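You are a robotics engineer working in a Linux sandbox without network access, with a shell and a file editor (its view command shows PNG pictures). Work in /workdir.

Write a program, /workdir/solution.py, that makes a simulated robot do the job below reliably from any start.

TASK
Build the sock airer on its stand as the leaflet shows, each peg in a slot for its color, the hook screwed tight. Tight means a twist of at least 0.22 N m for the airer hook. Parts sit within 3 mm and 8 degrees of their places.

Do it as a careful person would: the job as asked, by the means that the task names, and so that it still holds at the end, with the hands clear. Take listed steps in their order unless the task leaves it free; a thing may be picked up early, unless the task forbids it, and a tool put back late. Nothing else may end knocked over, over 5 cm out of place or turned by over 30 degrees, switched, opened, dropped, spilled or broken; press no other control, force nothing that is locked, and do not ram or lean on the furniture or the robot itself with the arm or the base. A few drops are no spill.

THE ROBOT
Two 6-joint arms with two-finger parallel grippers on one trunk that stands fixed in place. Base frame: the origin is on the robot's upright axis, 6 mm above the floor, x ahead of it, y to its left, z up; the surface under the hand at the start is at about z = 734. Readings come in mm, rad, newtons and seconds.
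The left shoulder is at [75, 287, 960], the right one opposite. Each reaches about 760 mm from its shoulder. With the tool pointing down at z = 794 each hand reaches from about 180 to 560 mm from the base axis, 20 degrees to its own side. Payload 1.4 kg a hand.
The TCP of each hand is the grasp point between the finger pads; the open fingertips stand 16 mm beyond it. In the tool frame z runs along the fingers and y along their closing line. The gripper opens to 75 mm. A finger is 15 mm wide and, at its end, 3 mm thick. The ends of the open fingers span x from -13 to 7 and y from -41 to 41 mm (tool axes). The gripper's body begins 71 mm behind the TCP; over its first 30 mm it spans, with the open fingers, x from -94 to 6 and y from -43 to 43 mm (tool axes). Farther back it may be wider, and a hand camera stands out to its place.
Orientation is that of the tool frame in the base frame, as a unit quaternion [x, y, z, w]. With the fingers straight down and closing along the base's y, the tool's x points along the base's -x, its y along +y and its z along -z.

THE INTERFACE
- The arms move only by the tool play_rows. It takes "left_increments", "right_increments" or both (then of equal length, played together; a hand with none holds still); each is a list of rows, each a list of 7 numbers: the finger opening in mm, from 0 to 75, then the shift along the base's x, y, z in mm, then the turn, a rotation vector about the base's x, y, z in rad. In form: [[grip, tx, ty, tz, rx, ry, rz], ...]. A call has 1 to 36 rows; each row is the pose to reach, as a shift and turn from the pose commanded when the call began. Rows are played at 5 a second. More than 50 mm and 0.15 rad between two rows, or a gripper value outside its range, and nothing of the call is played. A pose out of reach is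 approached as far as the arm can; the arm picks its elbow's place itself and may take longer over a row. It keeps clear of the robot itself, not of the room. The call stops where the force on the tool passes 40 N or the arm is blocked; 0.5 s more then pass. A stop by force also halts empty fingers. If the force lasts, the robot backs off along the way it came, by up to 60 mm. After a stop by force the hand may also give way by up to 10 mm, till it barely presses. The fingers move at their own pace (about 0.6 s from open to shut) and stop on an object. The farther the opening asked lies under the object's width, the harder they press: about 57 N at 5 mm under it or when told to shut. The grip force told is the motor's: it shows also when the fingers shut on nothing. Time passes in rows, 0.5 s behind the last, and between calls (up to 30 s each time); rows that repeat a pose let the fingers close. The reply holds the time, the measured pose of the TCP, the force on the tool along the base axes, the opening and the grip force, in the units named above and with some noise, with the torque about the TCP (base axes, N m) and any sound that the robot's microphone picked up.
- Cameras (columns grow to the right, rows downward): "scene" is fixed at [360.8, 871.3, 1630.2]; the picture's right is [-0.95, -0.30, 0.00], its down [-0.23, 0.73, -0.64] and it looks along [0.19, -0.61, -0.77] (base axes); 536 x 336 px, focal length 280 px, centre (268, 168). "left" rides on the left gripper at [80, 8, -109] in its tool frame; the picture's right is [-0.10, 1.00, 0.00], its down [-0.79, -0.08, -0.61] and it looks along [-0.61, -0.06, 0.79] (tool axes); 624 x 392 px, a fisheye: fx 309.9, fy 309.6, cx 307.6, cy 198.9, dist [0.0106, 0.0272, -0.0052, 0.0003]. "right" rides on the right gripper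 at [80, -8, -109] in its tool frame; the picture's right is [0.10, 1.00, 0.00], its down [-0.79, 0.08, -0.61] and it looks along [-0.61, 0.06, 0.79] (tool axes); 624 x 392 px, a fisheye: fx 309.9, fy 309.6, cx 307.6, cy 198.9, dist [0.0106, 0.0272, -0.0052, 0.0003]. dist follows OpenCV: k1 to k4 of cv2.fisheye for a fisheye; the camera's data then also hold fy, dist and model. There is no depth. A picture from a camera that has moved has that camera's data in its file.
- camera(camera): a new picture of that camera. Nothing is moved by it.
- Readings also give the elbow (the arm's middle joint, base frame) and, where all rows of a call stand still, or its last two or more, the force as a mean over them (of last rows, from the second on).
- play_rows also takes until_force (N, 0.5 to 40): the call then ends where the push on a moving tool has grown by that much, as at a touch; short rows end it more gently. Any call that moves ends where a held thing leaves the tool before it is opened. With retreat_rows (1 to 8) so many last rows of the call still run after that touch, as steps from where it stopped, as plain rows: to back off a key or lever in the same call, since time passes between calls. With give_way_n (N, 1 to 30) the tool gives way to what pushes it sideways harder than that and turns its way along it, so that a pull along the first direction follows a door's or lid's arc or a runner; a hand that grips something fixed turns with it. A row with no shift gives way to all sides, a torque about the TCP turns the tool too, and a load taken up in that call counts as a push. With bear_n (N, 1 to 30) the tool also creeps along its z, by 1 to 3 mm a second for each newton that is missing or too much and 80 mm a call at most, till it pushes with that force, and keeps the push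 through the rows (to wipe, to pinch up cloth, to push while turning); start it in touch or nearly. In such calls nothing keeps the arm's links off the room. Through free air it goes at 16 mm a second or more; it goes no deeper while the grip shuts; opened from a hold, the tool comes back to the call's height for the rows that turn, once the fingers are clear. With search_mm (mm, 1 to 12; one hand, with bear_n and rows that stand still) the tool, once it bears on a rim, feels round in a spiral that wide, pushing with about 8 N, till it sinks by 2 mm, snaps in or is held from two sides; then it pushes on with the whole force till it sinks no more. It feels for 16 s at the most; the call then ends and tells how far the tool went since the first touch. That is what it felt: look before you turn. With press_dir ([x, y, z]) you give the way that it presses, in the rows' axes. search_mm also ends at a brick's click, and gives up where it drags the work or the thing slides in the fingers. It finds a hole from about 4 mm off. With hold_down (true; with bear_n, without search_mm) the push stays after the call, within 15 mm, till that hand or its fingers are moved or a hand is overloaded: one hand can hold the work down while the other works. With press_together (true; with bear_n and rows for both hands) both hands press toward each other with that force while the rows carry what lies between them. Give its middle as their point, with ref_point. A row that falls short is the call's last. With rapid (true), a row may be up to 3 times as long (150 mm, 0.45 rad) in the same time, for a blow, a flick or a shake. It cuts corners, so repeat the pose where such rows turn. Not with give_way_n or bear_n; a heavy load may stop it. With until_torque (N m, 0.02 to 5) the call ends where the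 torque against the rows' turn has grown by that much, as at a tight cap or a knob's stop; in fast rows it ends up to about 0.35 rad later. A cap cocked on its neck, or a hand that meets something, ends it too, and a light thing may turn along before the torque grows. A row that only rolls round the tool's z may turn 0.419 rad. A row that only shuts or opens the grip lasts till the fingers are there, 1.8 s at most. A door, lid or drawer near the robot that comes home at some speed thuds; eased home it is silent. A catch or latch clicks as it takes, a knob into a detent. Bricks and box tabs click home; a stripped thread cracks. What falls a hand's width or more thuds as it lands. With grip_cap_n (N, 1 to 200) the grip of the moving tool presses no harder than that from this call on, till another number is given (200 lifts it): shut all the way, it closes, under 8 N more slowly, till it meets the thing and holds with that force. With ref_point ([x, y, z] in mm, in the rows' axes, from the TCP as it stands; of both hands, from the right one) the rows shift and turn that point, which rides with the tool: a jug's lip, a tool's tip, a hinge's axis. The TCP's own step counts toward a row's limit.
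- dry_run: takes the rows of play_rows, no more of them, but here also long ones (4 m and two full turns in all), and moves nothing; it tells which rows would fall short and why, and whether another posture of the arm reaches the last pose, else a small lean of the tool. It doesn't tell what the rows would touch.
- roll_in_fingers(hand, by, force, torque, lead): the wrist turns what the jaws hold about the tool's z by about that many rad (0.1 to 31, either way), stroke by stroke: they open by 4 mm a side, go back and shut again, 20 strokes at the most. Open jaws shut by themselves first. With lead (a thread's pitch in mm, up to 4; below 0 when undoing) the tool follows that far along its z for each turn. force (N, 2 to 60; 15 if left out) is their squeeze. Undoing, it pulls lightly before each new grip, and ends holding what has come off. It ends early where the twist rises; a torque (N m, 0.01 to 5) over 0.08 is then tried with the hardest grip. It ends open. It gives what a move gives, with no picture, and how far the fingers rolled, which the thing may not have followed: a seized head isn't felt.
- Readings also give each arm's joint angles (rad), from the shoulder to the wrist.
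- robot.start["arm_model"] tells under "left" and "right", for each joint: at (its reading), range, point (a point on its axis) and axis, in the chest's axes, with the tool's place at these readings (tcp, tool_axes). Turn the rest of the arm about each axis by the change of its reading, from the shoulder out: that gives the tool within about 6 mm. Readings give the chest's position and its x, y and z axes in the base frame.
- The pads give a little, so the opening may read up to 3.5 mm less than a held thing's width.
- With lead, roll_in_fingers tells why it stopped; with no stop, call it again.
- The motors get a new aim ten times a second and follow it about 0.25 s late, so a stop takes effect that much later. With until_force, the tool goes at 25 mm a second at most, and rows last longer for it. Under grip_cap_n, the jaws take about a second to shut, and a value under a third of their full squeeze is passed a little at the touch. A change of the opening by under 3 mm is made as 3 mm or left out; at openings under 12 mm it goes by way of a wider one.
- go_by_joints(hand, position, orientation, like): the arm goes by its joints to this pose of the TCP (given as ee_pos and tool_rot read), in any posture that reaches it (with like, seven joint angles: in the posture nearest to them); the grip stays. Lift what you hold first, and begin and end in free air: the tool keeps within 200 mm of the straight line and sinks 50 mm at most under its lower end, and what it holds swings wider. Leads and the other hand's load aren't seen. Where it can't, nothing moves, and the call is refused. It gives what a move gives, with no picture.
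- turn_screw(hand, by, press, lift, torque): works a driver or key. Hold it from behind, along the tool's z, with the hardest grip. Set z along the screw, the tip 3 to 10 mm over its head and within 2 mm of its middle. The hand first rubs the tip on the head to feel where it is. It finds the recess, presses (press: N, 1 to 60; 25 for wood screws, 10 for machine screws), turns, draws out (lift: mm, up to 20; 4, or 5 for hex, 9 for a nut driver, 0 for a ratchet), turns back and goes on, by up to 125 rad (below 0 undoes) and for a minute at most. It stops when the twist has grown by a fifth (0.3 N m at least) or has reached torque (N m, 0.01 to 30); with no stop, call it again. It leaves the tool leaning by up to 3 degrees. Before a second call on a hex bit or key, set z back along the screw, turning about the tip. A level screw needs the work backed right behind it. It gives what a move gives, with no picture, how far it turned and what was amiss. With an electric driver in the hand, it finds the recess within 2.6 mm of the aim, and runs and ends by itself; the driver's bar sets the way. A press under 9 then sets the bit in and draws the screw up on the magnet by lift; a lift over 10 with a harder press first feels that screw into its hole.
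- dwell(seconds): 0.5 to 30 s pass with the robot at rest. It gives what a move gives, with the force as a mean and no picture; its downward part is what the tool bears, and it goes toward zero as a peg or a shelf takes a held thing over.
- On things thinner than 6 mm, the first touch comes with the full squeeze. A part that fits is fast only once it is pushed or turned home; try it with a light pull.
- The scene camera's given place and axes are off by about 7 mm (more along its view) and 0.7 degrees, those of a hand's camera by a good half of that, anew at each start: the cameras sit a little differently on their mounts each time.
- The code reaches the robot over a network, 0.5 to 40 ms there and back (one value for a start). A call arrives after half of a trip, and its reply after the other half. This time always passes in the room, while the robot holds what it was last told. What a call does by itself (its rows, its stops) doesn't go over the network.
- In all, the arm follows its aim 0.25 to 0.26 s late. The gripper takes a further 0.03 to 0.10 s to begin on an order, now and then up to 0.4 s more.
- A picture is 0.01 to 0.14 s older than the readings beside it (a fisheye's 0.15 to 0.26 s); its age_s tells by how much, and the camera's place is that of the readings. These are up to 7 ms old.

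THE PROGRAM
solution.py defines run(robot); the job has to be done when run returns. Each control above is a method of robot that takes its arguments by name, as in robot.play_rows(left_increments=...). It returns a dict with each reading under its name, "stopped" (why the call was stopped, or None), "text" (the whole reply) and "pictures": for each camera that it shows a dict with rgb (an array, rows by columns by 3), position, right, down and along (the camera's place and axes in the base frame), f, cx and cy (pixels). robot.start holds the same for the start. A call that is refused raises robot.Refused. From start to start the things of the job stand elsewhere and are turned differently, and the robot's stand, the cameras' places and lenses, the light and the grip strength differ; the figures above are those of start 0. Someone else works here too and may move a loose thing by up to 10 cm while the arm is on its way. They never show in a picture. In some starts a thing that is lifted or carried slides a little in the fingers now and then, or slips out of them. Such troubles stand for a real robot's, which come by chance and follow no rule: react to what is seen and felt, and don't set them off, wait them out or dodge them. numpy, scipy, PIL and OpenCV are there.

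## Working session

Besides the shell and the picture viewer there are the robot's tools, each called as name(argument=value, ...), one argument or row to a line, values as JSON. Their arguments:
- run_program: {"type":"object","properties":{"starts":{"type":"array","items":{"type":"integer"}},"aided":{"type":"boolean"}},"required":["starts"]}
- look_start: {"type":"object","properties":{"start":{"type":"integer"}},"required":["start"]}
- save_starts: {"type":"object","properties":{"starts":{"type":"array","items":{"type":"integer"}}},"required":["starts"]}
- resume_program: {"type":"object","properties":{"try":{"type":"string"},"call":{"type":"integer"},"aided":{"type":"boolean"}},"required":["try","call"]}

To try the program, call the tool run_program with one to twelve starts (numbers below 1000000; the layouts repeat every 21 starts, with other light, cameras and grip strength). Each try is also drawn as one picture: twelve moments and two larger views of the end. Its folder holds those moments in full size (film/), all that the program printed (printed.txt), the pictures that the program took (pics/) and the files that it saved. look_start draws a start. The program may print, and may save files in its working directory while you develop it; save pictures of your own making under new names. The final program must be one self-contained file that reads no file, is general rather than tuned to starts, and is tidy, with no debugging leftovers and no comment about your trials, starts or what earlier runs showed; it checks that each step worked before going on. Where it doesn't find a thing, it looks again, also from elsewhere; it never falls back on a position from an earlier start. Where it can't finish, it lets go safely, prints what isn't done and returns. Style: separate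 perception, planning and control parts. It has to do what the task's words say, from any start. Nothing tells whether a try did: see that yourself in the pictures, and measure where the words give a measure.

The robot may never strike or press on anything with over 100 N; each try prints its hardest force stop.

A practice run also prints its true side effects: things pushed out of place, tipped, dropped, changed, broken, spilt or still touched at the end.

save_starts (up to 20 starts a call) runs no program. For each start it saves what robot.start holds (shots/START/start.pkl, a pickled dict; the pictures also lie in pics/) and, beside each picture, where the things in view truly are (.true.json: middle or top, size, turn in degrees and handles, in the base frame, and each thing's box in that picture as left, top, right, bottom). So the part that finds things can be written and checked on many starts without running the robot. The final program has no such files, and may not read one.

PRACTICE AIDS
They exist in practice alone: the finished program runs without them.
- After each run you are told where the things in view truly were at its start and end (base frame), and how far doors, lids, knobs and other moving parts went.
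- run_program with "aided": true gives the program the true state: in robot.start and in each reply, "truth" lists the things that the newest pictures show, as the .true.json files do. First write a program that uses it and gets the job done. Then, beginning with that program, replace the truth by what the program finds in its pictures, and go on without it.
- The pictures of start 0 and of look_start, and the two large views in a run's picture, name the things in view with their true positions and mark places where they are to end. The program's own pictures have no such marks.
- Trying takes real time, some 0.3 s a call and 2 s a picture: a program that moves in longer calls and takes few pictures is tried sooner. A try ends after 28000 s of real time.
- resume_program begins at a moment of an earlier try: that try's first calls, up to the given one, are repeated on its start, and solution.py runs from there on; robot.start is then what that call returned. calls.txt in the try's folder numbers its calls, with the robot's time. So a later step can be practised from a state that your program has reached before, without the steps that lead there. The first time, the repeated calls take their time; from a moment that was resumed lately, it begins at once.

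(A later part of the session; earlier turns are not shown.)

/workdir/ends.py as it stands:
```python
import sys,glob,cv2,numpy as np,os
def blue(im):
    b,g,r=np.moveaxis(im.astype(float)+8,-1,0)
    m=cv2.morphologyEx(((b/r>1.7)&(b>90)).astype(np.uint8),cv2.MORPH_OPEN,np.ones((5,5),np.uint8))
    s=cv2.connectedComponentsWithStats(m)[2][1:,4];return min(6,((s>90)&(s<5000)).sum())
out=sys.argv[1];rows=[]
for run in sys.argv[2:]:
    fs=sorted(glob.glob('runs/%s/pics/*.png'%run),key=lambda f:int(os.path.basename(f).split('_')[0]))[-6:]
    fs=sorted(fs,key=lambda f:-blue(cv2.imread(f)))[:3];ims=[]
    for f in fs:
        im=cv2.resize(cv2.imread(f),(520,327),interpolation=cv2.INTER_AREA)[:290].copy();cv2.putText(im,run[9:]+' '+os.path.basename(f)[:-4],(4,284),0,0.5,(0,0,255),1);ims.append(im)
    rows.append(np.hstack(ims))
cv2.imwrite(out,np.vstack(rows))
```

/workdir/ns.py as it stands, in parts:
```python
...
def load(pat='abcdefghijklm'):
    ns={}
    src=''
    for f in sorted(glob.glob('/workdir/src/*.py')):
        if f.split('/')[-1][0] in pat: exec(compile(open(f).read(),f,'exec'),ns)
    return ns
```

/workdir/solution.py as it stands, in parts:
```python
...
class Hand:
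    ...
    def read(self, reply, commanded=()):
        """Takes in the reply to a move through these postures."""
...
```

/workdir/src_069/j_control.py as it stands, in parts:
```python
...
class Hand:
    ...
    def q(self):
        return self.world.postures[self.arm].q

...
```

run_program(
  starts=[1080,1081,1082,1083,1084,1085,1086,1087,1088,1089],
)

```text
start 1080: the program ran to its end; ended at 1833 s after 1063 calls; force stops 0; side effects: none; picture: runs/069_start1080/film.png
truly, at the start (base frame, mm): airer spine middle [621.0, 117.0, 768.0], turned 111.0 degrees; cross bar middle [433.0, 367.0, 750.0], turned 10.0 degrees; cross bar middle [516.0, 445.0, 750.0], turned 0.0 degrees; cross bar middle [531.0, 586.0, 750.0], turned 13.0 degrees; cover strip middle [666.0, -334.0, 749.0], turned 26.0 degrees; red hanging peg middle [469.0, -263.0, 789.0], turned -92.0 degrees; red hanging peg middle [366.0, -203.0, 789.0], turned -92.0 degrees; yellow hanging peg middle [315.0, -145.0, 789.0], turned -92.0 degrees; yellow hanging peg middle [311.0, -258.0, 789.0], turned -92.0 degrees; yellow hanging peg middle [362.0, -317.0, 789.0], turned -92.0 degrees; yellow hanging peg middle [420.0, -149.0, 789.0], turned -92.0 degrees; yellow hanging peg middle [416.0, -262.0, 789.0], turned -92.0 degrees; yellow hanging peg middle [467.0, -320.0, 789.0], turned -92.0 degrees; blue hanging peg middle [313.0, -202.0, 789.0], turned -92.0 degrees; blue hanging peg middle [310.0, -315.0, 789.0], turned -92.0 degrees; blue hanging peg middle [368.0, -147.0, 789.0], turned -92.0 degrees
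truly, at the end (base frame, mm): airer spine middle [482.0, 90.0, 847.0], turned 88.0 degrees; cross bar middle [487.0, 195.0, 843.0], turned -2.0 degrees; cross bar middle [477.0, -15.0, 843.0], turned -1.0 degrees; cross bar middle [482.0, 91.0, 843.0], turned -3.0 degrees; cover strip middle [481.0, 91.0, 855.0], turned 88.0 degrees; red hanging peg middle [475.0, -64.0, 813.0], turned 89.0 degrees; red hanging peg middle [488.0, 245.0, 813.0], turned -92.0 degrees; yellow hanging peg middle [545.0, 88.0, 826.0], turned -3.0 degrees; yellow hanging peg middle [550.0, 193.0, 826.0], turned -2.0 degrees; yellow hanging peg middle [415.0, -14.0, 825.0], turned -1.0 degrees; yellow hanging peg middle [419.0, 94.0, 825.0], turned -3.0 degrees; yellow hanging peg middle [424.0, 197.0, 825.0], turned -3.0 degrees; yellow hanging peg middle [540.0, -16.0, 826.0], turned 0.0 degrees; blue hanging peg middle [603.0, 84.0, 825.0], turned -3.0 degrees; blue hanging peg middle [362.0, 96.0, 825.0], turned -1.0 degrees; blue hanging peg middle [607.0, 191.0, 826.0], turned -2.0 degrees
Done: looking round
Done: clearing the site
Done: the spine on the stand
Done: the cross bars
Done: the cover strip
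Done: the hook screwed tight
Done: the yellow pegs
Done: the blue pegs
Done: the red pegs
Done: every peg seen in its slot
Done: straightening the cross bars where a hand gets at them

start 1081: the program ran to its end; ended at 1919 s after 1116 calls; force stops 0; side effects: none; picture: runs/069_start1081/film.png
truly, at the start (base frame, mm): airer spine middle [458.0, 428.0, 761.0], turned 176.0 degrees; cross bar middle [506.0, 522.0, 744.0], turned -16.0 degrees; cross bar middle [418.0, 381.0, 744.0], turned 176.0 degrees; cross bar middle [459.0, 666.0, 744.0], turned -22.0 degrees; cover strip middle [625.0, -210.0, 743.0], turned 84.0 degrees; red hanging peg middle [452.0, -170.0, 779.0], turned -93.0 degrees; red hanging peg middle [361.0, -114.0, 779.0], turned -93.0 degrees; yellow hanging peg middle [317.0, -60.0, 779.0], turned -93.0 degrees; yellow hanging peg middle [311.0, -162.0, 779.0], turned -93.0 degrees; yellow hanging peg middle [355.0, -215.0, 779.0], turned -93.0 degrees; yellow hanging peg middle [411.0, -66.0, 779.0], turned -93.0 degrees; yellow hanging peg middle [405.0, -168.0, 779.0], turned -93.0 degrees; yellow hanging peg middle [449.0, -221.0, 779.0], turned -93.0 degrees; blue hanging peg middle [314.0, -111.0, 779.0], turned -93.0 degrees; blue hanging peg middle [308.0, -213.0, 779.0], turned -93.0 degrees; blue hanging peg middle [364.0, -63.0, 779.0], turned -93.0 degrees
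truly, at the end (base frame, mm): airer spine middle [482.0, 178.0, 831.0], turned 87.0 degrees; cross bar middle [483.0, 178.0, 828.0], turned -4.0 degrees; cross bar middle [478.0, 84.0, 828.0], turned -4.0 degrees; cross bar middle [487.0, 272.0, 828.0], turned -3.0 degrees; cover strip middle [482.0, 178.0, 838.0], turned 87.0 degrees; red hanging peg middle [475.0, 40.0, 802.0], turned -92.0 degrees; red hanging peg middle [489.0, 318.0, 801.0], turned 87.0 degrees; yellow hanging peg middle [540.0, 174.0, 812.0], turned -4.0 degrees; yellow hanging peg middle [544.0, 269.0, 812.0], turned -3.0 degrees; yellow hanging peg middle [427.0, 182.0, 812.0], turned -4.0 degrees; yellow hanging peg middle [535.0, 80.0, 812.0], turned -4.0 degrees; yellow hanging peg middle [431.0, 275.0, 812.0], turned -4.0 degrees; yellow hanging peg middle [422.0, 88.0, 813.0], turned 178.0 degrees; blue hanging peg middle [591.0, 171.0, 812.0], turned -4.0 degrees; blue hanging peg middle [587.0, 77.0, 812.0], turned -4.0 degrees; blue hanging peg middle [375.0, 185.0, 812.0], turned -4.0 degrees
Done: looking round
Done: clearing the site
Done: the spine on the stand
Trying again: the cross bar slipped out of the fingers
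Done: the cross bars
Done: the cover strip
Done: the hook screwed tight
Done: the yellow pegs
Done: the blue pegs
Done: the red pegs
Done: every peg seen in its slot
Done: straightening the cross bars where a hand gets at them

start 1082: the program ran to its end; ended at 2101 s after 1169 calls; force stops 0; side effects: none; picture: runs/069_start1082/film.png
truly, at the start (base frame, mm): airer spine middle [466.0, 274.0, 759.0], turned -8.0 degrees; cross bar middle [343.0, 35.0, 743.0], turned -116.0 degrees; cross bar middle [528.0, 367.0, 743.0], turned 172.0 degrees; cross bar middle [658.0, 412.0, 743.0], turned -10.0 degrees; cover strip middle [548.0, -249.0, 742.0], turned -108.0 degrees; red hanging peg middle [435.0, -313.0, 777.0], turned -96.0 degrees; red hanging peg middle [347.0, -252.0, 777.0], turned -96.0 degrees; yellow hanging peg middle [306.0, -197.0, 777.0], turned -96.0 degrees; yellow hanging peg middle [295.0, -298.0, 777.0], turned -96.0 degrees; yellow hanging peg middle [336.0, -353.0, 777.0], turned -96.0 degrees; yellow hanging peg middle [399.0, -207.0, 777.0], turned -96.0 degrees; yellow hanging peg middle [388.0, -308.0, 777.0], turned -96.0 degrees; yellow hanging peg middle [429.0, -363.0, 777.0], turned -96.0 degrees; blue hanging peg middle [300.0, -247.0, 777.0], turned -96.0 degrees; blue hanging peg middle [289.0, -348.0, 777.0], turned -96.0 degrees; blue hanging peg middle [353.0, -202.0, 777.0], turned -96.0 degrees
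truly, at the end (base frame, mm): airer spine middle [482.0, 34.0, 829.0], turned -96.0 degrees; cross bar middle [482.0, 34.0, 826.0], turned -7.0 degrees; cross bar middle [473.0, -59.0, 826.0], turned 174.0 degrees; cross bar middle [492.0, 128.0, 826.0], turned -5.0 degrees; cover strip middle [482.0, 34.0, 836.0], turned -96.0 degrees; red hanging peg middle [468.0, -104.0, 799.0], turned -97.0 degrees; red hanging peg middle [496.0, 172.0, 799.0], turned -94.0 degrees; yellow hanging peg middle [538.0, 27.0, 811.0], turned -7.0 degrees; yellow hanging peg middle [548.0, 124.0, 811.0], turned -5.0 degrees; yellow hanging peg middle [417.0, -53.0, 810.0], turned 173.0 degrees; yellow hanging peg middle [436.0, 132.0, 811.0], turned -5.0 degrees; yellow hanging peg middle [426.0, 41.0, 810.0], turned 173.0 degrees; yellow hanging peg middle [529.0, -65.0, 810.0], turned -7.0 degrees; blue hanging peg middle [589.0, 21.0, 811.0], turned -6.0 degrees; blue hanging peg middle [366.0, -48.0, 810.0], turned 174.0 degrees; blue hanging peg middle [599.0, 119.0, 811.0], turned -4.0 degrees
Done: looking round
Trying again: the hook is not between the fingers
Done: clearing the site
Done: the spine on the stand
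Done: the cross bars
Done: the cover strip
Done: the hook screwed tight
Done: the yellow pegs
Done: the blue pegs
Done: the red pegs
Done: every peg seen in its slot
Done: straightening the cross bars where a hand gets at them

start 1083: the program ran to its end; ended at 2161 s after 1135 calls; force stops 0; side effects: none; picture: runs/069_start1083/film.png
truly, at the start (base frame, mm): airer spine middle [479.0, 286.0, 754.0], turned 43.0 degrees; cross bar middle [504.0, 443.0, 737.0], turned 5.0 degrees; cross bar middle [562.0, 507.0, 737.0], turned 1.0 degrees; cross bar middle [538.0, 595.0, 737.0], turned -2.0 degrees; cover strip middle [656.0, -176.0, 736.0], turned -121.0 degrees; red hanging peg middle [534.0, -206.0, 773.0], turned -89.0 degrees; red hanging peg middle [437.0, -155.0, 773.0], turned -89.0 degrees; yellow hanging peg middle [388.0, -103.0, 773.0], turned -89.0 degrees; yellow hanging peg middle [389.0, -208.0, 773.0], turned -89.0 degrees; yellow hanging peg middle [438.0, -259.0, 773.0], turned -89.0 degrees; yellow hanging peg middle [484.0, -102.0, 773.0], turned -89.0 degrees; yellow hanging peg middle [486.0, -206.0, 773.0], turned -89.0 degrees; yellow hanging peg middle [535.0, -258.0, 773.0], turned -89.0 degrees; blue hanging peg middle [389.0, -155.0, 773.0], turned -89.0 degrees; blue hanging peg middle [390.0, -260.0, 773.0], turned -89.0 degrees; blue hanging peg middle [436.0, -103.0, 773.0], turned -89.0 degrees
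truly, at the end (base frame, mm): airer spine middle [537.0, 145.0, 826.0], turned -89.0 degrees; cross bar middle [537.0, 145.0, 823.0], turned 0.0 degrees; cross bar middle [539.0, 49.0, 823.0], turned 2.0 degrees; cross bar middle [534.0, 242.0, 823.0], turned 1.0 degrees; cover strip middle [537.0, 145.0, 834.0], turned -89.0 degrees; red hanging peg middle [534.0, 288.0, 795.0], turned -89.0 degrees; red hanging peg middle [540.0, 3.0, 796.0], turned -88.0 degrees; yellow hanging peg middle [595.0, 146.0, 807.0], turned 1.0 degrees; yellow hanging peg middle [593.0, 243.0, 808.0], turned 1.0 degrees; yellow hanging peg middle [477.0, 240.0, 807.0], turned 2.0 degrees; yellow hanging peg middle [598.0, 51.0, 807.0], turned 1.0 degrees; yellow hanging peg middle [479.0, 145.0, 807.0], turned 1.0 degrees; yellow hanging peg middle [481.0, 47.0, 807.0], turned -179.0 degrees; blue hanging peg middle [647.0, 146.0, 807.0], turned 0.0 degrees; blue hanging peg middle [429.0, 46.0, 807.0], turned 2.0 degrees; blue hanging peg middle [645.0, 245.0, 807.0], turned 2.0 degrees
Done: looking round
Done: clearing the site
Done: the spine on the stand
Done: the cross bars
Done: the cover strip
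Done: the hook screwed tight
Trying again: the peg did not stay where it was put
Done: the yellow pegs
Done: the blue pegs
Done: the red pegs
Done: every peg seen in its slot
Done: straightening the cross bars where a hand gets at them

start 1084: the program ran to its end; ended at 2680 s after 1477 calls; force stops 0; side effects: none; picture: runs/069_start1084/film.png
truly, at the start (base frame, mm): airer spine middle [567.0, 216.0, 753.0], turned 14.0 degrees; cross bar middle [539.0, 317.0, 736.0], turned -8.0 degrees; cross bar middle [568.0, 385.0, 736.0], turned -2.0 degrees; cross bar middle [514.0, 457.0, 736.0], turned -170.0 degrees; cover strip middle [429.0, 39.0, 735.0], turned 65.0 degrees; red hanging peg middle [547.0, -322.0, 771.0], turned -92.0 degrees; red hanging peg middle [454.0, -267.0, 771.0], turned -92.0 degrees; yellow hanging peg middle [409.0, -214.0, 771.0], turned -92.0 degrees; yellow hanging peg middle [404.0, -316.0, 771.0], turned -92.0 degrees; yellow hanging peg middle [450.0, -369.0, 771.0], turned -92.0 degrees; yellow hanging peg middle [499.0, -320.0, 771.0], turned -92.0 degrees; yellow hanging peg middle [544.0, -373.0, 771.0], turned -92.0 degrees; blue hanging peg middle [407.0, -265.0, 771.0], turned -92.0 degrees; blue hanging peg middle [402.0, -367.0, 771.0], turned -92.0 degrees; blue hanging peg middle [456.0, -216.0, 771.0], turned -92.0 degrees; blue hanging peg middle [452.0, -318.0, 771.0], turned -92.0 degrees
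truly, at the end (base frame, mm): airer spine middle [570.0, 27.0, 824.0], turned 87.0 degrees; cross bar middle [566.0, -67.0, 821.0], turned -3.0 degrees; cross bar middle [575.0, 122.0, 821.0], turned -3.0 degrees; cross bar middle [570.0, 28.0, 821.0], turned 177.0 degrees; cover strip middle [570.0, 28.0, 831.0], turned 87.0 degrees; red hanging peg middle [577.0, 168.0, 794.0], turned 88.0 degrees; red hanging peg middle [563.0, -112.0, 794.0], turned -92.0 degrees; yellow hanging peg middle [623.0, -70.0, 805.0], turned 177.0 degrees; yellow hanging peg middle [631.0, 119.0, 805.0], turned -3.0 degrees; yellow hanging peg middle [509.0, -64.0, 805.0], turned -3.0 degrees; yellow hanging peg middle [513.0, 31.0, 805.0], turned 177.0 degrees; yellow hanging peg middle [518.0, 125.0, 805.0], turned -4.0 degrees; yellow hanging peg middle [626.0, 25.0, 805.0], turned -3.0 degrees; blue hanging peg middle [679.0, 22.0, 805.0], turned -3.0 degrees; blue hanging peg middle [683.0, 116.0, 805.0], turned 177.0 degrees; blue hanging peg middle [466.0, 128.0, 805.0], turned 178.0 degrees
Done: looking round
Done: clearing the site
Done: the spine on the stand
Done: the cross bars
Trying again: the cover strip slipped out of the fingers
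Done: the cover strip
Done: the hook screwed tight
Leaving a slot for later: no hand gets the peg to its place
Trying again: the peg is not where it was
Done: the yellow pegs
Done: the blue pegs
Done: the red pegs
Done: every peg seen in its slot
Done: straightening the cross bars where a hand gets at them

start 1085: the program ran to its end; ended at 2908 s after 1685 calls; force stops 0; side effects: none; picture: runs/069_start1085/film.png
truly, at the start (base frame, mm): airer spine middle [572.0, 232.0, 768.0], turned -165.0 degrees; cross bar middle [573.0, 351.0, 750.0], turned -8.0 degrees; cross bar middle [554.0, 486.0, 750.0], turned -1.0 degrees; cross bar middle [660.0, 583.0, 750.0], turned 170.0 degrees; cover strip middle [522.0, -463.0, 749.0], turned -11.0 degrees; red hanging peg middle [569.0, -269.0, 788.0], turned -90.0 degrees; red hanging peg middle [466.0, -213.0, 788.0], turned -90.0 degrees; yellow hanging peg middle [415.0, -157.0, 788.0], turned -90.0 degrees; yellow hanging peg middle [415.0, -268.0, 788.0], turned -90.0 degrees; yellow hanging peg middle [466.0, -324.0, 788.0], turned -90.0 degrees; yellow hanging peg middle [518.0, -158.0, 788.0], turned -90.0 degrees; yellow hanging peg middle [517.0, -268.0, 788.0], turned -90.0 degrees; yellow hanging peg middle [568.0, -324.0, 788.0], turned -90.0 degrees; blue hanging peg middle [415.0, -213.0, 788.0], turned -90.0 degrees; blue hanging peg middle [415.0, -324.0, 788.0], turned -90.0 degrees; blue hanging peg middle [466.0, -158.0, 788.0], turned -90.0 degrees
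truly, at the end (base frame, mm): airer spine middle [572.0, 85.0, 845.0], turned -91.0 degrees; cross bar middle [571.0, -18.0, 841.0], turned 0.0 degrees; cross bar middle [572.0, 85.0, 841.0], turned -1.0 degrees; cross bar middle [573.0, 188.0, 841.0], turned 179.0 degrees; cover strip middle [573.0, 85.0, 852.0], turned 89.0 degrees; red hanging peg middle [571.0, -67.0, 811.0], turned -92.0 degrees; red hanging peg middle [575.0, 237.0, 812.0], turned 90.0 degrees; yellow hanging peg middle [636.0, 186.0, 824.0], turned -1.0 degrees; yellow hanging peg middle [633.0, -17.0, 823.0], turned -179.0 degrees; yellow hanging peg middle [512.0, 189.0, 824.0], turned -2.0 degrees; yellow hanging peg middle [511.0, 86.0, 824.0], turned -179.0 degrees; yellow hanging peg middle [510.0, -18.0, 824.0], turned -179.0 degrees; yellow hanging peg middle [634.0, 84.0, 824.0], turned -2.0 degrees; blue hanging peg middle [689.0, -16.0, 825.0], turned -180.0 degrees; blue hanging peg middle [689.0, 82.0, 824.0], turned -1.0 degrees; blue hanging peg middle [691.0, 186.0, 823.0], turned -1.0 degrees
Done: looking round
Done: clearing the site
Done: the spine on the stand
Done: the cross bars
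Done: the cover strip
Done: the hook screwed tight
Leaving a slot for later: no hand gets the peg to its place
Done: the yellow pegs
Done: the blue pegs
Done: the red pegs
Done: every peg seen in its slot
Done: straightening the cross bars where a hand gets at them

start 1086: the program ran to its end; ended at 1923 s after 1071 calls; force stops 0; side effects: none; picture: runs/069_start1086/film.png
truly, at the start (base frame, mm): airer spine middle [578.0, -7.0, 767.0], turned 106.0 degrees; cross bar middle [389.0, 77.0, 751.0], turned -101.0 degrees; cross bar middle [446.0, 391.0, 751.0], turned -16.0 degrees; cross bar middle [492.0, 490.0, 751.0], turned 178.0 degrees; cover strip middle [546.0, -287.0, 750.0], turned 78.0 degrees; red hanging peg middle [440.0, -307.0, 786.0], turned -93.0 degrees; red hanging peg middle [349.0, -251.0, 786.0], turned -93.0 degrees; yellow hanging peg middle [305.0, -198.0, 786.0], turned -93.0 degrees; yellow hanging peg middle [300.0, -299.0, 786.0], turned -93.0 degrees; yellow hanging peg middle [344.0, -352.0, 786.0], turned -93.0 degrees; yellow hanging peg middle [399.0, -203.0, 786.0], turned -93.0 degrees; yellow hanging peg middle [393.0, -304.0, 786.0], turned -93.0 degrees; yellow hanging peg middle [437.0, -357.0, 786.0], turned -93.0 degrees; blue hanging peg middle [303.0, -248.0, 786.0], turned -93.0 degrees; blue hanging peg middle [297.0, -349.0, 786.0], turned -93.0 degrees; blue hanging peg middle [352.0, -200.0, 786.0], turned -93.0 degrees
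truly, at the end (base frame, mm): airer spine middle [469.0, 42.0, 838.0], turned 87.0 degrees; cross bar middle [468.0, 42.0, 834.0], turned -4.0 degrees; cross bar middle [475.0, 136.0, 834.0], turned -3.0 degrees; cross bar middle [464.0, -51.0, 834.0], turned 177.0 degrees; cover strip middle [469.0, 42.0, 845.0], turned 87.0 degrees; red hanging peg middle [461.0, -96.0, 807.0], turned 87.0 degrees; red hanging peg middle [476.0, 181.0, 807.0], turned -92.0 degrees; yellow hanging peg middle [525.0, 38.0, 819.0], turned -4.0 degrees; yellow hanging peg middle [531.0, 133.0, 819.0], turned -3.0 degrees; yellow hanging peg middle [412.0, 46.0, 819.0], turned -3.0 degrees; yellow hanging peg middle [419.0, 139.0, 819.0], turned -3.0 degrees; yellow hanging peg middle [408.0, -48.0, 819.0], turned -3.0 degrees; yellow hanging peg middle [520.0, -55.0, 819.0], turned -3.0 degrees; blue hanging peg middle [577.0, 34.0, 819.0], turned -4.0 degrees; blue hanging peg middle [572.0, -58.0, 819.0], turned -3.0 degrees; blue hanging peg middle [582.0, 130.0, 819.0], turned -3.0 degrees
Done: looking round
Done: clearing the site
Done: the spine on the stand
Done: the cross bars
Done: the cover strip
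Done: the hook screwed tight
Done: the yellow pegs
Done: the blue pegs
Done: the red pegs
Done: every peg seen in its slot
Done: straightening the cross bars where a hand gets at them

start 1087: the program ran to its end; ended at 3147 s after 1662 calls; force stops 0; side effects: none; picture: runs/069_start1087/film.png
truly, at the start (base frame, mm): airer spine middle [576.0, 228.0, 768.0], turned 175.0 degrees; cross bar middle [632.0, 325.0, 751.0], turned -6.0 degrees; cross bar middle [596.0, 403.0, 751.0], turned -2.0 degrees; cross bar middle [624.0, 557.0, 751.0], turned -17.0 degrees; cover strip middle [643.0, -210.0, 751.0], turned -99.0 degrees; red hanging peg middle [546.0, -296.0, 787.0], turned -95.0 degrees; red hanging peg middle [455.0, -236.0, 787.0], turned -95.0 degrees; yellow hanging peg middle [412.0, -180.0, 787.0], turned -95.0 degrees; yellow hanging peg middle [402.0, -283.0, 787.0], turned -95.0 degrees; yellow hanging peg middle [445.0, -339.0, 787.0], turned -95.0 degrees; yellow hanging peg middle [507.0, -188.0, 787.0], turned -95.0 degrees; yellow hanging peg middle [498.0, -292.0, 787.0], turned -95.0 degrees; yellow hanging peg middle [541.0, -348.0, 787.0], turned -95.0 degrees; blue hanging peg middle [407.0, -231.0, 787.0], turned -95.0 degrees; blue hanging peg middle [397.0, -335.0, 787.0], turned -95.0 degrees; blue hanging peg middle [459.0, -184.0, 787.0], turned -95.0 degrees
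truly, at the end (base frame, mm): airer spine middle [586.0, 52.0, 840.0], turned -95.0 degrees; cross bar middle [595.0, 148.0, 837.0], turned -6.0 degrees; cross bar middle [586.0, 52.0, 837.0], turned -5.0 degrees; cross bar middle [577.0, -44.0, 837.0], turned -5.0 degrees; cover strip middle [586.0, 52.0, 848.0], turned -95.0 degrees; red hanging peg middle [599.0, 194.0, 810.0], turned 86.0 degrees; red hanging peg middle [573.0, -90.0, 809.0], turned -95.0 degrees; yellow hanging peg middle [653.0, 142.0, 821.0], turned -6.0 degrees; yellow hanging peg middle [635.0, -49.0, 821.0], turned 176.0 degrees; yellow hanging peg middle [520.0, -38.0, 821.0], turned 175.0 degrees; yellow hanging peg middle [537.0, 154.0, 821.0], turned -6.0 degrees; yellow hanging peg middle [528.0, 57.0, 821.0], turned 175.0 degrees; yellow hanging peg middle [643.0, 46.0, 821.0], turned 175.0 degrees; blue hanging peg middle [695.0, 41.0, 821.0], turned -6.0 degrees; blue hanging peg middle [705.0, 135.0, 821.0], turned -6.0 degrees; blue hanging peg middle [476.0, 62.0, 821.0], turned 178.0 degrees
Done: looking round
Done: clearing the site
Done: the spine on the stand
Done: the cross bars
Done: the cover strip
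Done: the hook screwed tight
Leaving a slot for later: no hand gets the peg to its place
Trying again: stopped in row 21 (left hand): the held thing left the tool; the commanded pose is now the measured one
Trying again: stopped in row 15 (left hand): the held thing left the tool; the commanded pose is now the measured one
Done: the yellow pegs
Done: the blue pegs
Done: the red pegs
Done: every peg seen in its slot
Done: straightening the cross bars where a hand gets at them

start 1088: the program ran to its end; ended at 1890 s after 1104 calls; force stops 0; side effects: none; picture: runs/069_start1088/film.png
truly, at the start (base frame, mm): airer spine middle [578.0, 288.0, 762.0], turned -82.0 degrees; cross bar middle [370.0, 443.0, 744.0], turned -1.0 degrees; cross bar middle [473.0, 574.0, 744.0], turned -155.0 degrees; cross bar middle [486.0, 693.0, 744.0], turned -8.0 degrees; cover strip middle [601.0, -23.0, 743.0], turned 140.0 degrees; red hanging peg middle [468.0, -92.0, 781.0], turned -86.0 degrees; red hanging peg middle [366.0, -47.0, 781.0], turned -86.0 degrees; yellow hanging peg middle [312.0, 3.0, 781.0], turned -86.0 degrees; yellow hanging peg middle [320.0, -104.0, 781.0], turned -86.0 degrees; yellow hanging peg middle [374.0, -153.0, 781.0], turned -86.0 degrees; yellow hanging peg middle [411.0, 10.0, 781.0], turned -86.0 degrees; yellow hanging peg middle [419.0, -96.0, 781.0], turned -86.0 degrees; yellow hanging peg middle [472.0, -145.0, 781.0], turned -86.0 degrees; blue hanging peg middle [316.0, -50.0, 781.0], turned -86.0 degrees; blue hanging peg middle [325.0, -157.0, 781.0], turned -86.0 degrees; blue hanging peg middle [361.0, 7.0, 781.0], turned -86.0 degrees
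truly, at the end (base frame, mm): airer spine middle [447.0, 258.0, 836.0], turned -85.0 degrees; cross bar middle [447.0, 259.0, 832.0], turned 4.0 degrees; cross bar middle [456.0, 160.0, 832.0], turned -176.0 degrees; cross bar middle [438.0, 357.0, 832.0], turned 6.0 degrees; cover strip middle [446.0, 258.0, 843.0], turned 95.0 degrees; red hanging peg middle [434.0, 403.0, 804.0], turned -85.0 degrees; red hanging peg middle [460.0, 113.0, 804.0], turned -85.0 degrees; yellow hanging peg middle [497.0, 363.0, 816.0], turned 6.0 degrees; yellow hanging peg middle [388.0, 255.0, 816.0], turned 4.0 degrees; yellow hanging peg middle [506.0, 262.0, 816.0], turned 4.0 degrees; yellow hanging peg middle [379.0, 351.0, 816.0], turned 6.0 degrees; yellow hanging peg middle [397.0, 156.0, 816.0], turned 4.0 degrees; blue hanging peg middle [561.0, 266.0, 816.0], turned 4.0 degrees; blue hanging peg middle [550.0, 368.0, 816.0], turned 5.0 degrees; blue hanging peg middle [334.0, 251.0, 815.0], turned 3.0 degrees; blue hanging peg middle [343.0, 152.0, 815.0], turned 5.0 degrees
Done: looking round
Done: clearing the site
Done: the spine on the stand
Done: the cross bars
Done: the cover strip
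Done: the hook screwed tight
Done: the yellow pegs
Done: the blue pegs
Done: the red pegs
Done: every peg seen in its slot
Done: straightening the cross bars where a hand gets at them

start 1089: the program ran to its end; ended at 2262 s after 1376 calls; force stops 0; side effects: none; picture: runs/069_start1089/film.png
truly, at the start (base frame, mm): airer spine middle [475.0, 361.0, 768.0], turned -1.0 degrees; cross bar middle [475.0, 407.0, 750.0], turned -2.0 degrees; cross bar middle [509.0, 489.0, 750.0], turned -15.0 degrees; cross bar middle [496.0, 239.0, 750.0], turned 23.0 degrees; cover strip middle [591.0, 26.0, 749.0], turned -88.0 degrees; red hanging peg middle [467.0, -242.0, 788.0], turned -92.0 degrees; red hanging peg middle [367.0, -184.0, 788.0], turned -92.0 degrees; yellow hanging peg middle [319.0, -127.0, 788.0], turned -92.0 degrees; yellow hanging peg middle [315.0, -237.0, 788.0], turned -92.0 degrees; yellow hanging peg middle [363.0, -293.0, 788.0], turned -92.0 degrees; yellow hanging peg middle [420.0, -131.0, 788.0], turned -92.0 degrees; yellow hanging peg middle [416.0, -240.0, 788.0], turned -92.0 degrees; yellow hanging peg middle [465.0, -297.0, 788.0], turned -92.0 degrees; blue hanging peg middle [317.0, -182.0, 788.0], turned -92.0 degrees; blue hanging peg middle [313.0, -291.0, 788.0], turned -92.0 degrees; blue hanging peg middle [369.0, -129.0, 788.0], turned -92.0 degrees
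truly, at the end (base frame, mm): airer spine middle [484.0, 109.0, 844.0], turned -92.0 degrees; cross bar middle [483.0, 109.0, 840.0], turned -3.0 degrees; cross bar middle [481.0, 8.0, 840.0], turned -1.0 degrees; cross bar middle [487.0, 211.0, 840.0], turned -1.0 degrees; cover strip middle [484.0, 110.0, 851.0], turned 88.0 degrees; red hanging peg middle [480.0, -40.0, 812.0], turned -92.0 degrees; red hanging peg middle [488.0, 259.0, 811.0], turned -91.0 degrees; yellow hanging peg middle [545.0, 107.0, 823.0], turned -3.0 degrees; yellow hanging peg middle [548.0, 209.0, 823.0], turned -2.0 degrees; yellow hanging peg middle [420.0, 9.0, 823.0], turned 177.0 degrees; yellow hanging peg middle [542.0, 7.0, 823.0], turned -1.0 degrees; yellow hanging peg middle [423.0, 112.0, 823.0], turned 179.0 degrees; yellow hanging peg middle [427.0, 212.0, 823.0], turned 179.0 degrees; blue hanging peg middle [599.0, 103.0, 823.0], turned -3.0 degrees; blue hanging peg middle [365.0, 10.0, 823.0], turned 177.0 degrees; blue hanging peg middle [603.0, 209.0, 823.0], turned -1.0 degrees
Done: looking round
Done: clearing the site
Done: the spine on the stand
Trying again: the cross bar is not where it was
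Trying again: the cross bar slipped out of the fingers
Done: the cross bars
Done: the cover strip
Done: the hook screwed tight
Trying again: the peg slipped out of the fingers
Done: the yellow pegs
Done: the blue pegs
Done: the red pegs
Done: every peg seen in its slot
Done: straightening the cross bars where a hand gets at them
```

```bash
cd /workdir && cmp solution.py sol_v069.py && echo same; ls ends*.py; ls runs | grep 069; ls runs/069_start1080; ls runs/069_start1080/pics | sort -n | tail -12; ls runs/069_start1080/film; cat ends.py
```

```text
same
064_start1069
069_start1080
069_start1081
069_start1082
069_start1083
069_start1084
069_start1085
069_start1086
069_start1087
069_start1088
069_start1089
calls.txt
film
film.png
pics
printed.txt
solution.py
1079_right.json
1079_right.png
1084_right.json
1084_right.png
1101_right.json
1101_right.png
1104_left.json
1104_left.png
1109_left.json
1109_left.png
1123_left.json
1123_left.png
00_0s.png
01_40s.png
02_104s.png
03_168s.png
04_299s.png
05_413s.png
06_641s.png
07_892s.png
08_1102s.png
09_1288s.png
10_1590s.png
11_1833s.pngls: cannot access 'ends*.py': No such file or directory
cat: ends.py: No such file or directory
```

```bash
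cd /workdir && python3 -c "import ast;ast.parse(open('solution.py').read());print('parses')"; grep -nE "open\(|pickle|imwrite|\.save\(|truth|import os|start ?[0-9]{2,}" solution.py | head; for s in 0 1 2 3 4 5 6 7 8 9; do echo "== 108$s"; grep -iE "hook|not done|isn't" runs/069_start108$s/printed.txt | head -6; tail -1 runs/069_start108$s/printed.txt; done
```

```text
parses
286:# The arm: kinematics as read, and the errors that lie between reading and truth.
2142:        self.blank = world.save()
2235:        before = best = world.save()
2245:                best, best_share, supports = world.save(), share, view.support
2414:        before = best = world.save()
2419:                best_score, best = score + support.share, world.save()
2575:        view, before = hand.view, world.save()
== 1080
Done: the hook screwed tight
Done: straightening the cross bars where a hand gets at them
== 1081
Done: the hook screwed tight
Done: straightening the cross bars where a hand gets at them
== 1082
Trying again: the hook is not between the fingers
Done: the hook screwed tight
Done: straightening the cross bars where a hand gets at them
== 1083
Done: the hook screwed tight
Done: straightening the cross bars where a hand gets at them
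== 1084
Done: the hook screwed tight
Done: straightening the cross bars where a hand gets at them
== 1085
Done: the hook screwed tight
Done: straightening the cross bars where a hand gets at them
== 1086
Done: the hook screwed tight
Done: straightening the cross bars where a hand gets at them
== 1087
Done: the hook screwed tight
Done: straightening the cross bars where a hand gets at them
== 1088
Done: the hook screwed tight
Done: straightening the cross bars where a hand gets at them
== 1089
Done: the hook screwed tight
Done: straightening the cross bars where a hand gets at them
```

```bash
cd /workdir && python3 -c "
from PIL import Image
print(Image.open('runs/069_start1080/film.png').size, Image.open('runs/069_start1080/film/11_1833s.png').size)"; cat runs/069_start1080/printed.txt | head -40; cat runs/069_start1080/pics/1123_left.json
```

```text
(1280, 1000) (640, 400)
Done: looking round
Done: clearing the site
Done: the spine on the stand
Done: the cross bars
Done: the cover strip
Done: the hook screwed tight
Done: the yellow pegs
Done: the blue pegs
Done: the red pegs
Done: every peg seen in its slot
Done: straightening the cross bars where a hand gets at them
{"position": [285.2, 209.2, 978.8], "right": [0.1755, 0.9845, 0.007], "down": [0.6369, -0.119, 0.7617], "along": [0.7507, -0.1292, -0.6479], "f": 309.9, "cx": 307.6, "cy": 198.9, "fy": 309.6, "dist": [0.0106, 0.0272, -0.0052, 0.0003], "model": "fisheye", "age_s": 0.186}
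```

View /workdir/runs/069_start1080/film.png

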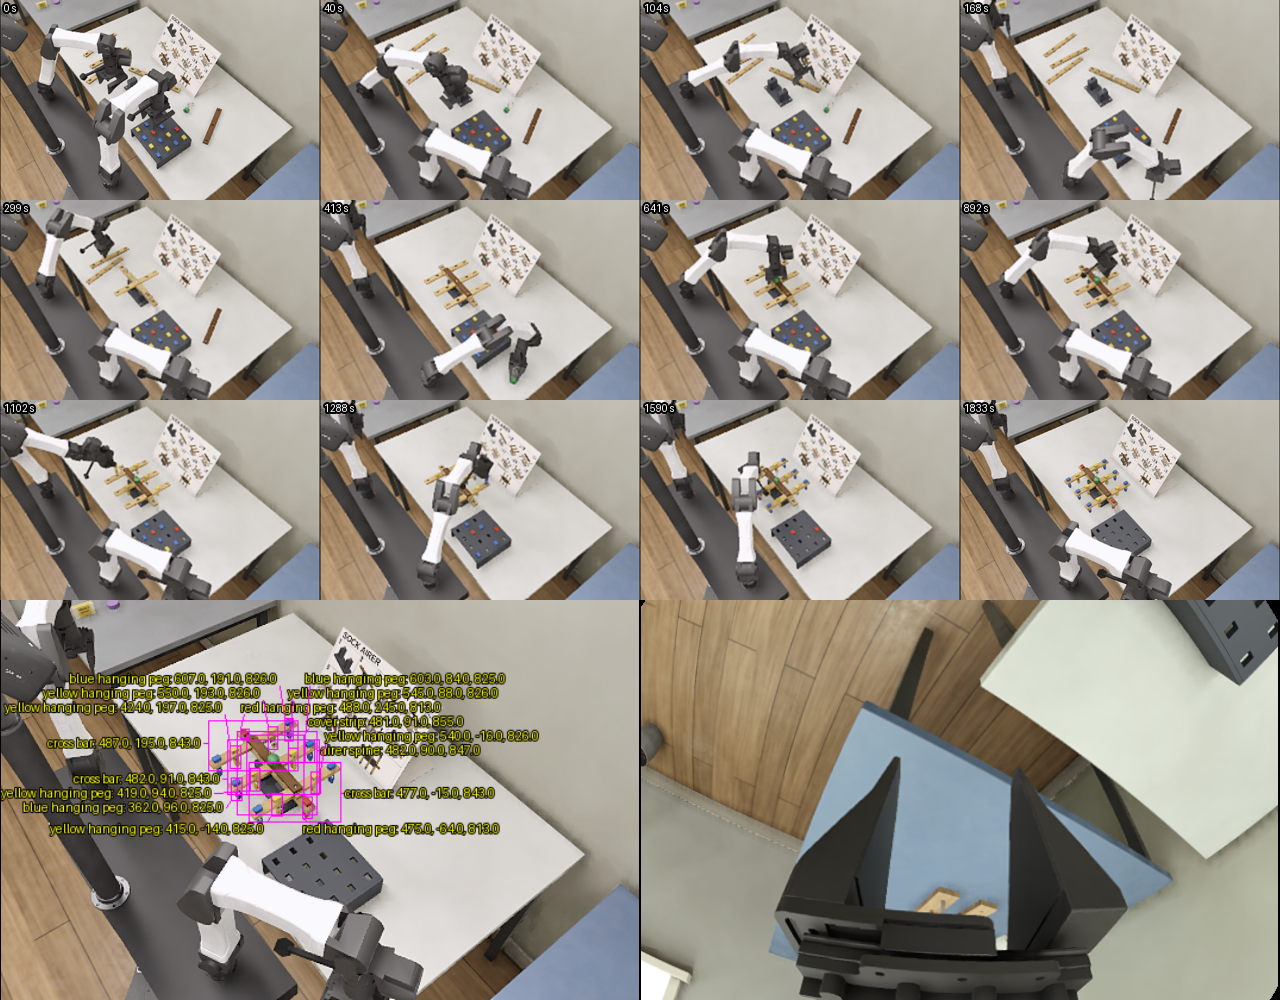

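```bash
cd /workdir && mkdir -p v && cat > ends.py <<'E'
import sys,glob,json,os,numpy as np,cv2
C={1080:(482,90,843),1081:(482,178,828),1082:(482,34,826),1083:(537,145,823),1084:(570,27,821),1085:(572,85,841),1086:(469,42,834),1087:(586,52,837),1088:(447,258,832),1089:(484,109,840)}
def proj(j,P):
    R=np.array([j['right'],j['down'],j['along']]);q=(P-np.array(j['position']))@R.T
    r=np.hypot(q[:,0],q[:,1]);t=np.arctan2(r,q[:,2]);k=j['dist']
    td=t*(1+k[0]*t**2+k[1]*t**4+k[2]*t**6+k[3]*t**8)
    return np.c_[j['cx']+j['f']*td*q[:,0]/r,j['cy']+j['fy']*td*q[:,1]/r]
rows=[]
for s in map(int,sys.argv[2:]):
    d=f'runs/069_start{s}'
    f=cv2.imread(sorted(glob.glob(d+'/film/*.png'))[-1]);f=cv2.resize(f[60:330,120:550],(624,392),interpolation=cv2.INTER_CUBIC)
    cv2.putText(f,f'{s} end',(5,20),0,.6,(0,0,255),2)
    ps=sorted([p for p in glob.glob(d+'/pics/*.png') if 'scene' not in p],key=lambda p:int(os.path.basename(p).split('_')[0]))[-7:]
    P=np.array(C[s])+np.array([(x,y,0) for x in(-125,125) for y in(-105,0,105)]+[(0,0,40)])
    sc=[]
    for p in ps:
        u=proj(json.load(open(p[:-3]+'json')),P)
        sc.append(((u[:,0]>5)&(u[:,0]<619)&(u[:,1]>5)&(u[:,1]<300)).sum())
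    o=sorted(range(len(ps)),key=lambda i:(-sc[i],-i))[:2]
    row=[f]
    for i in o:
        im=cv2.imread(ps[i]);cv2.putText(im,os.path.basename(ps[i]),(5,385),0,.6,(0,255,255),2);row.append(im)
    rows.append(np.hstack(row))
cv2.imwrite(sys.argv[1],np.vstack(rows))
E
python3 ends.py v/e1.png 1080 1081 1082; python3 ends.py v/e2.png 1083 1084 1085; python3 ends.py v/e3.png 1086 1087; python3 ends.py v/e4.png 1088 1089; ls v/e?.png
```

```text
v/e1.png
v/e2.png
v/e3.png
v/e4.png
```

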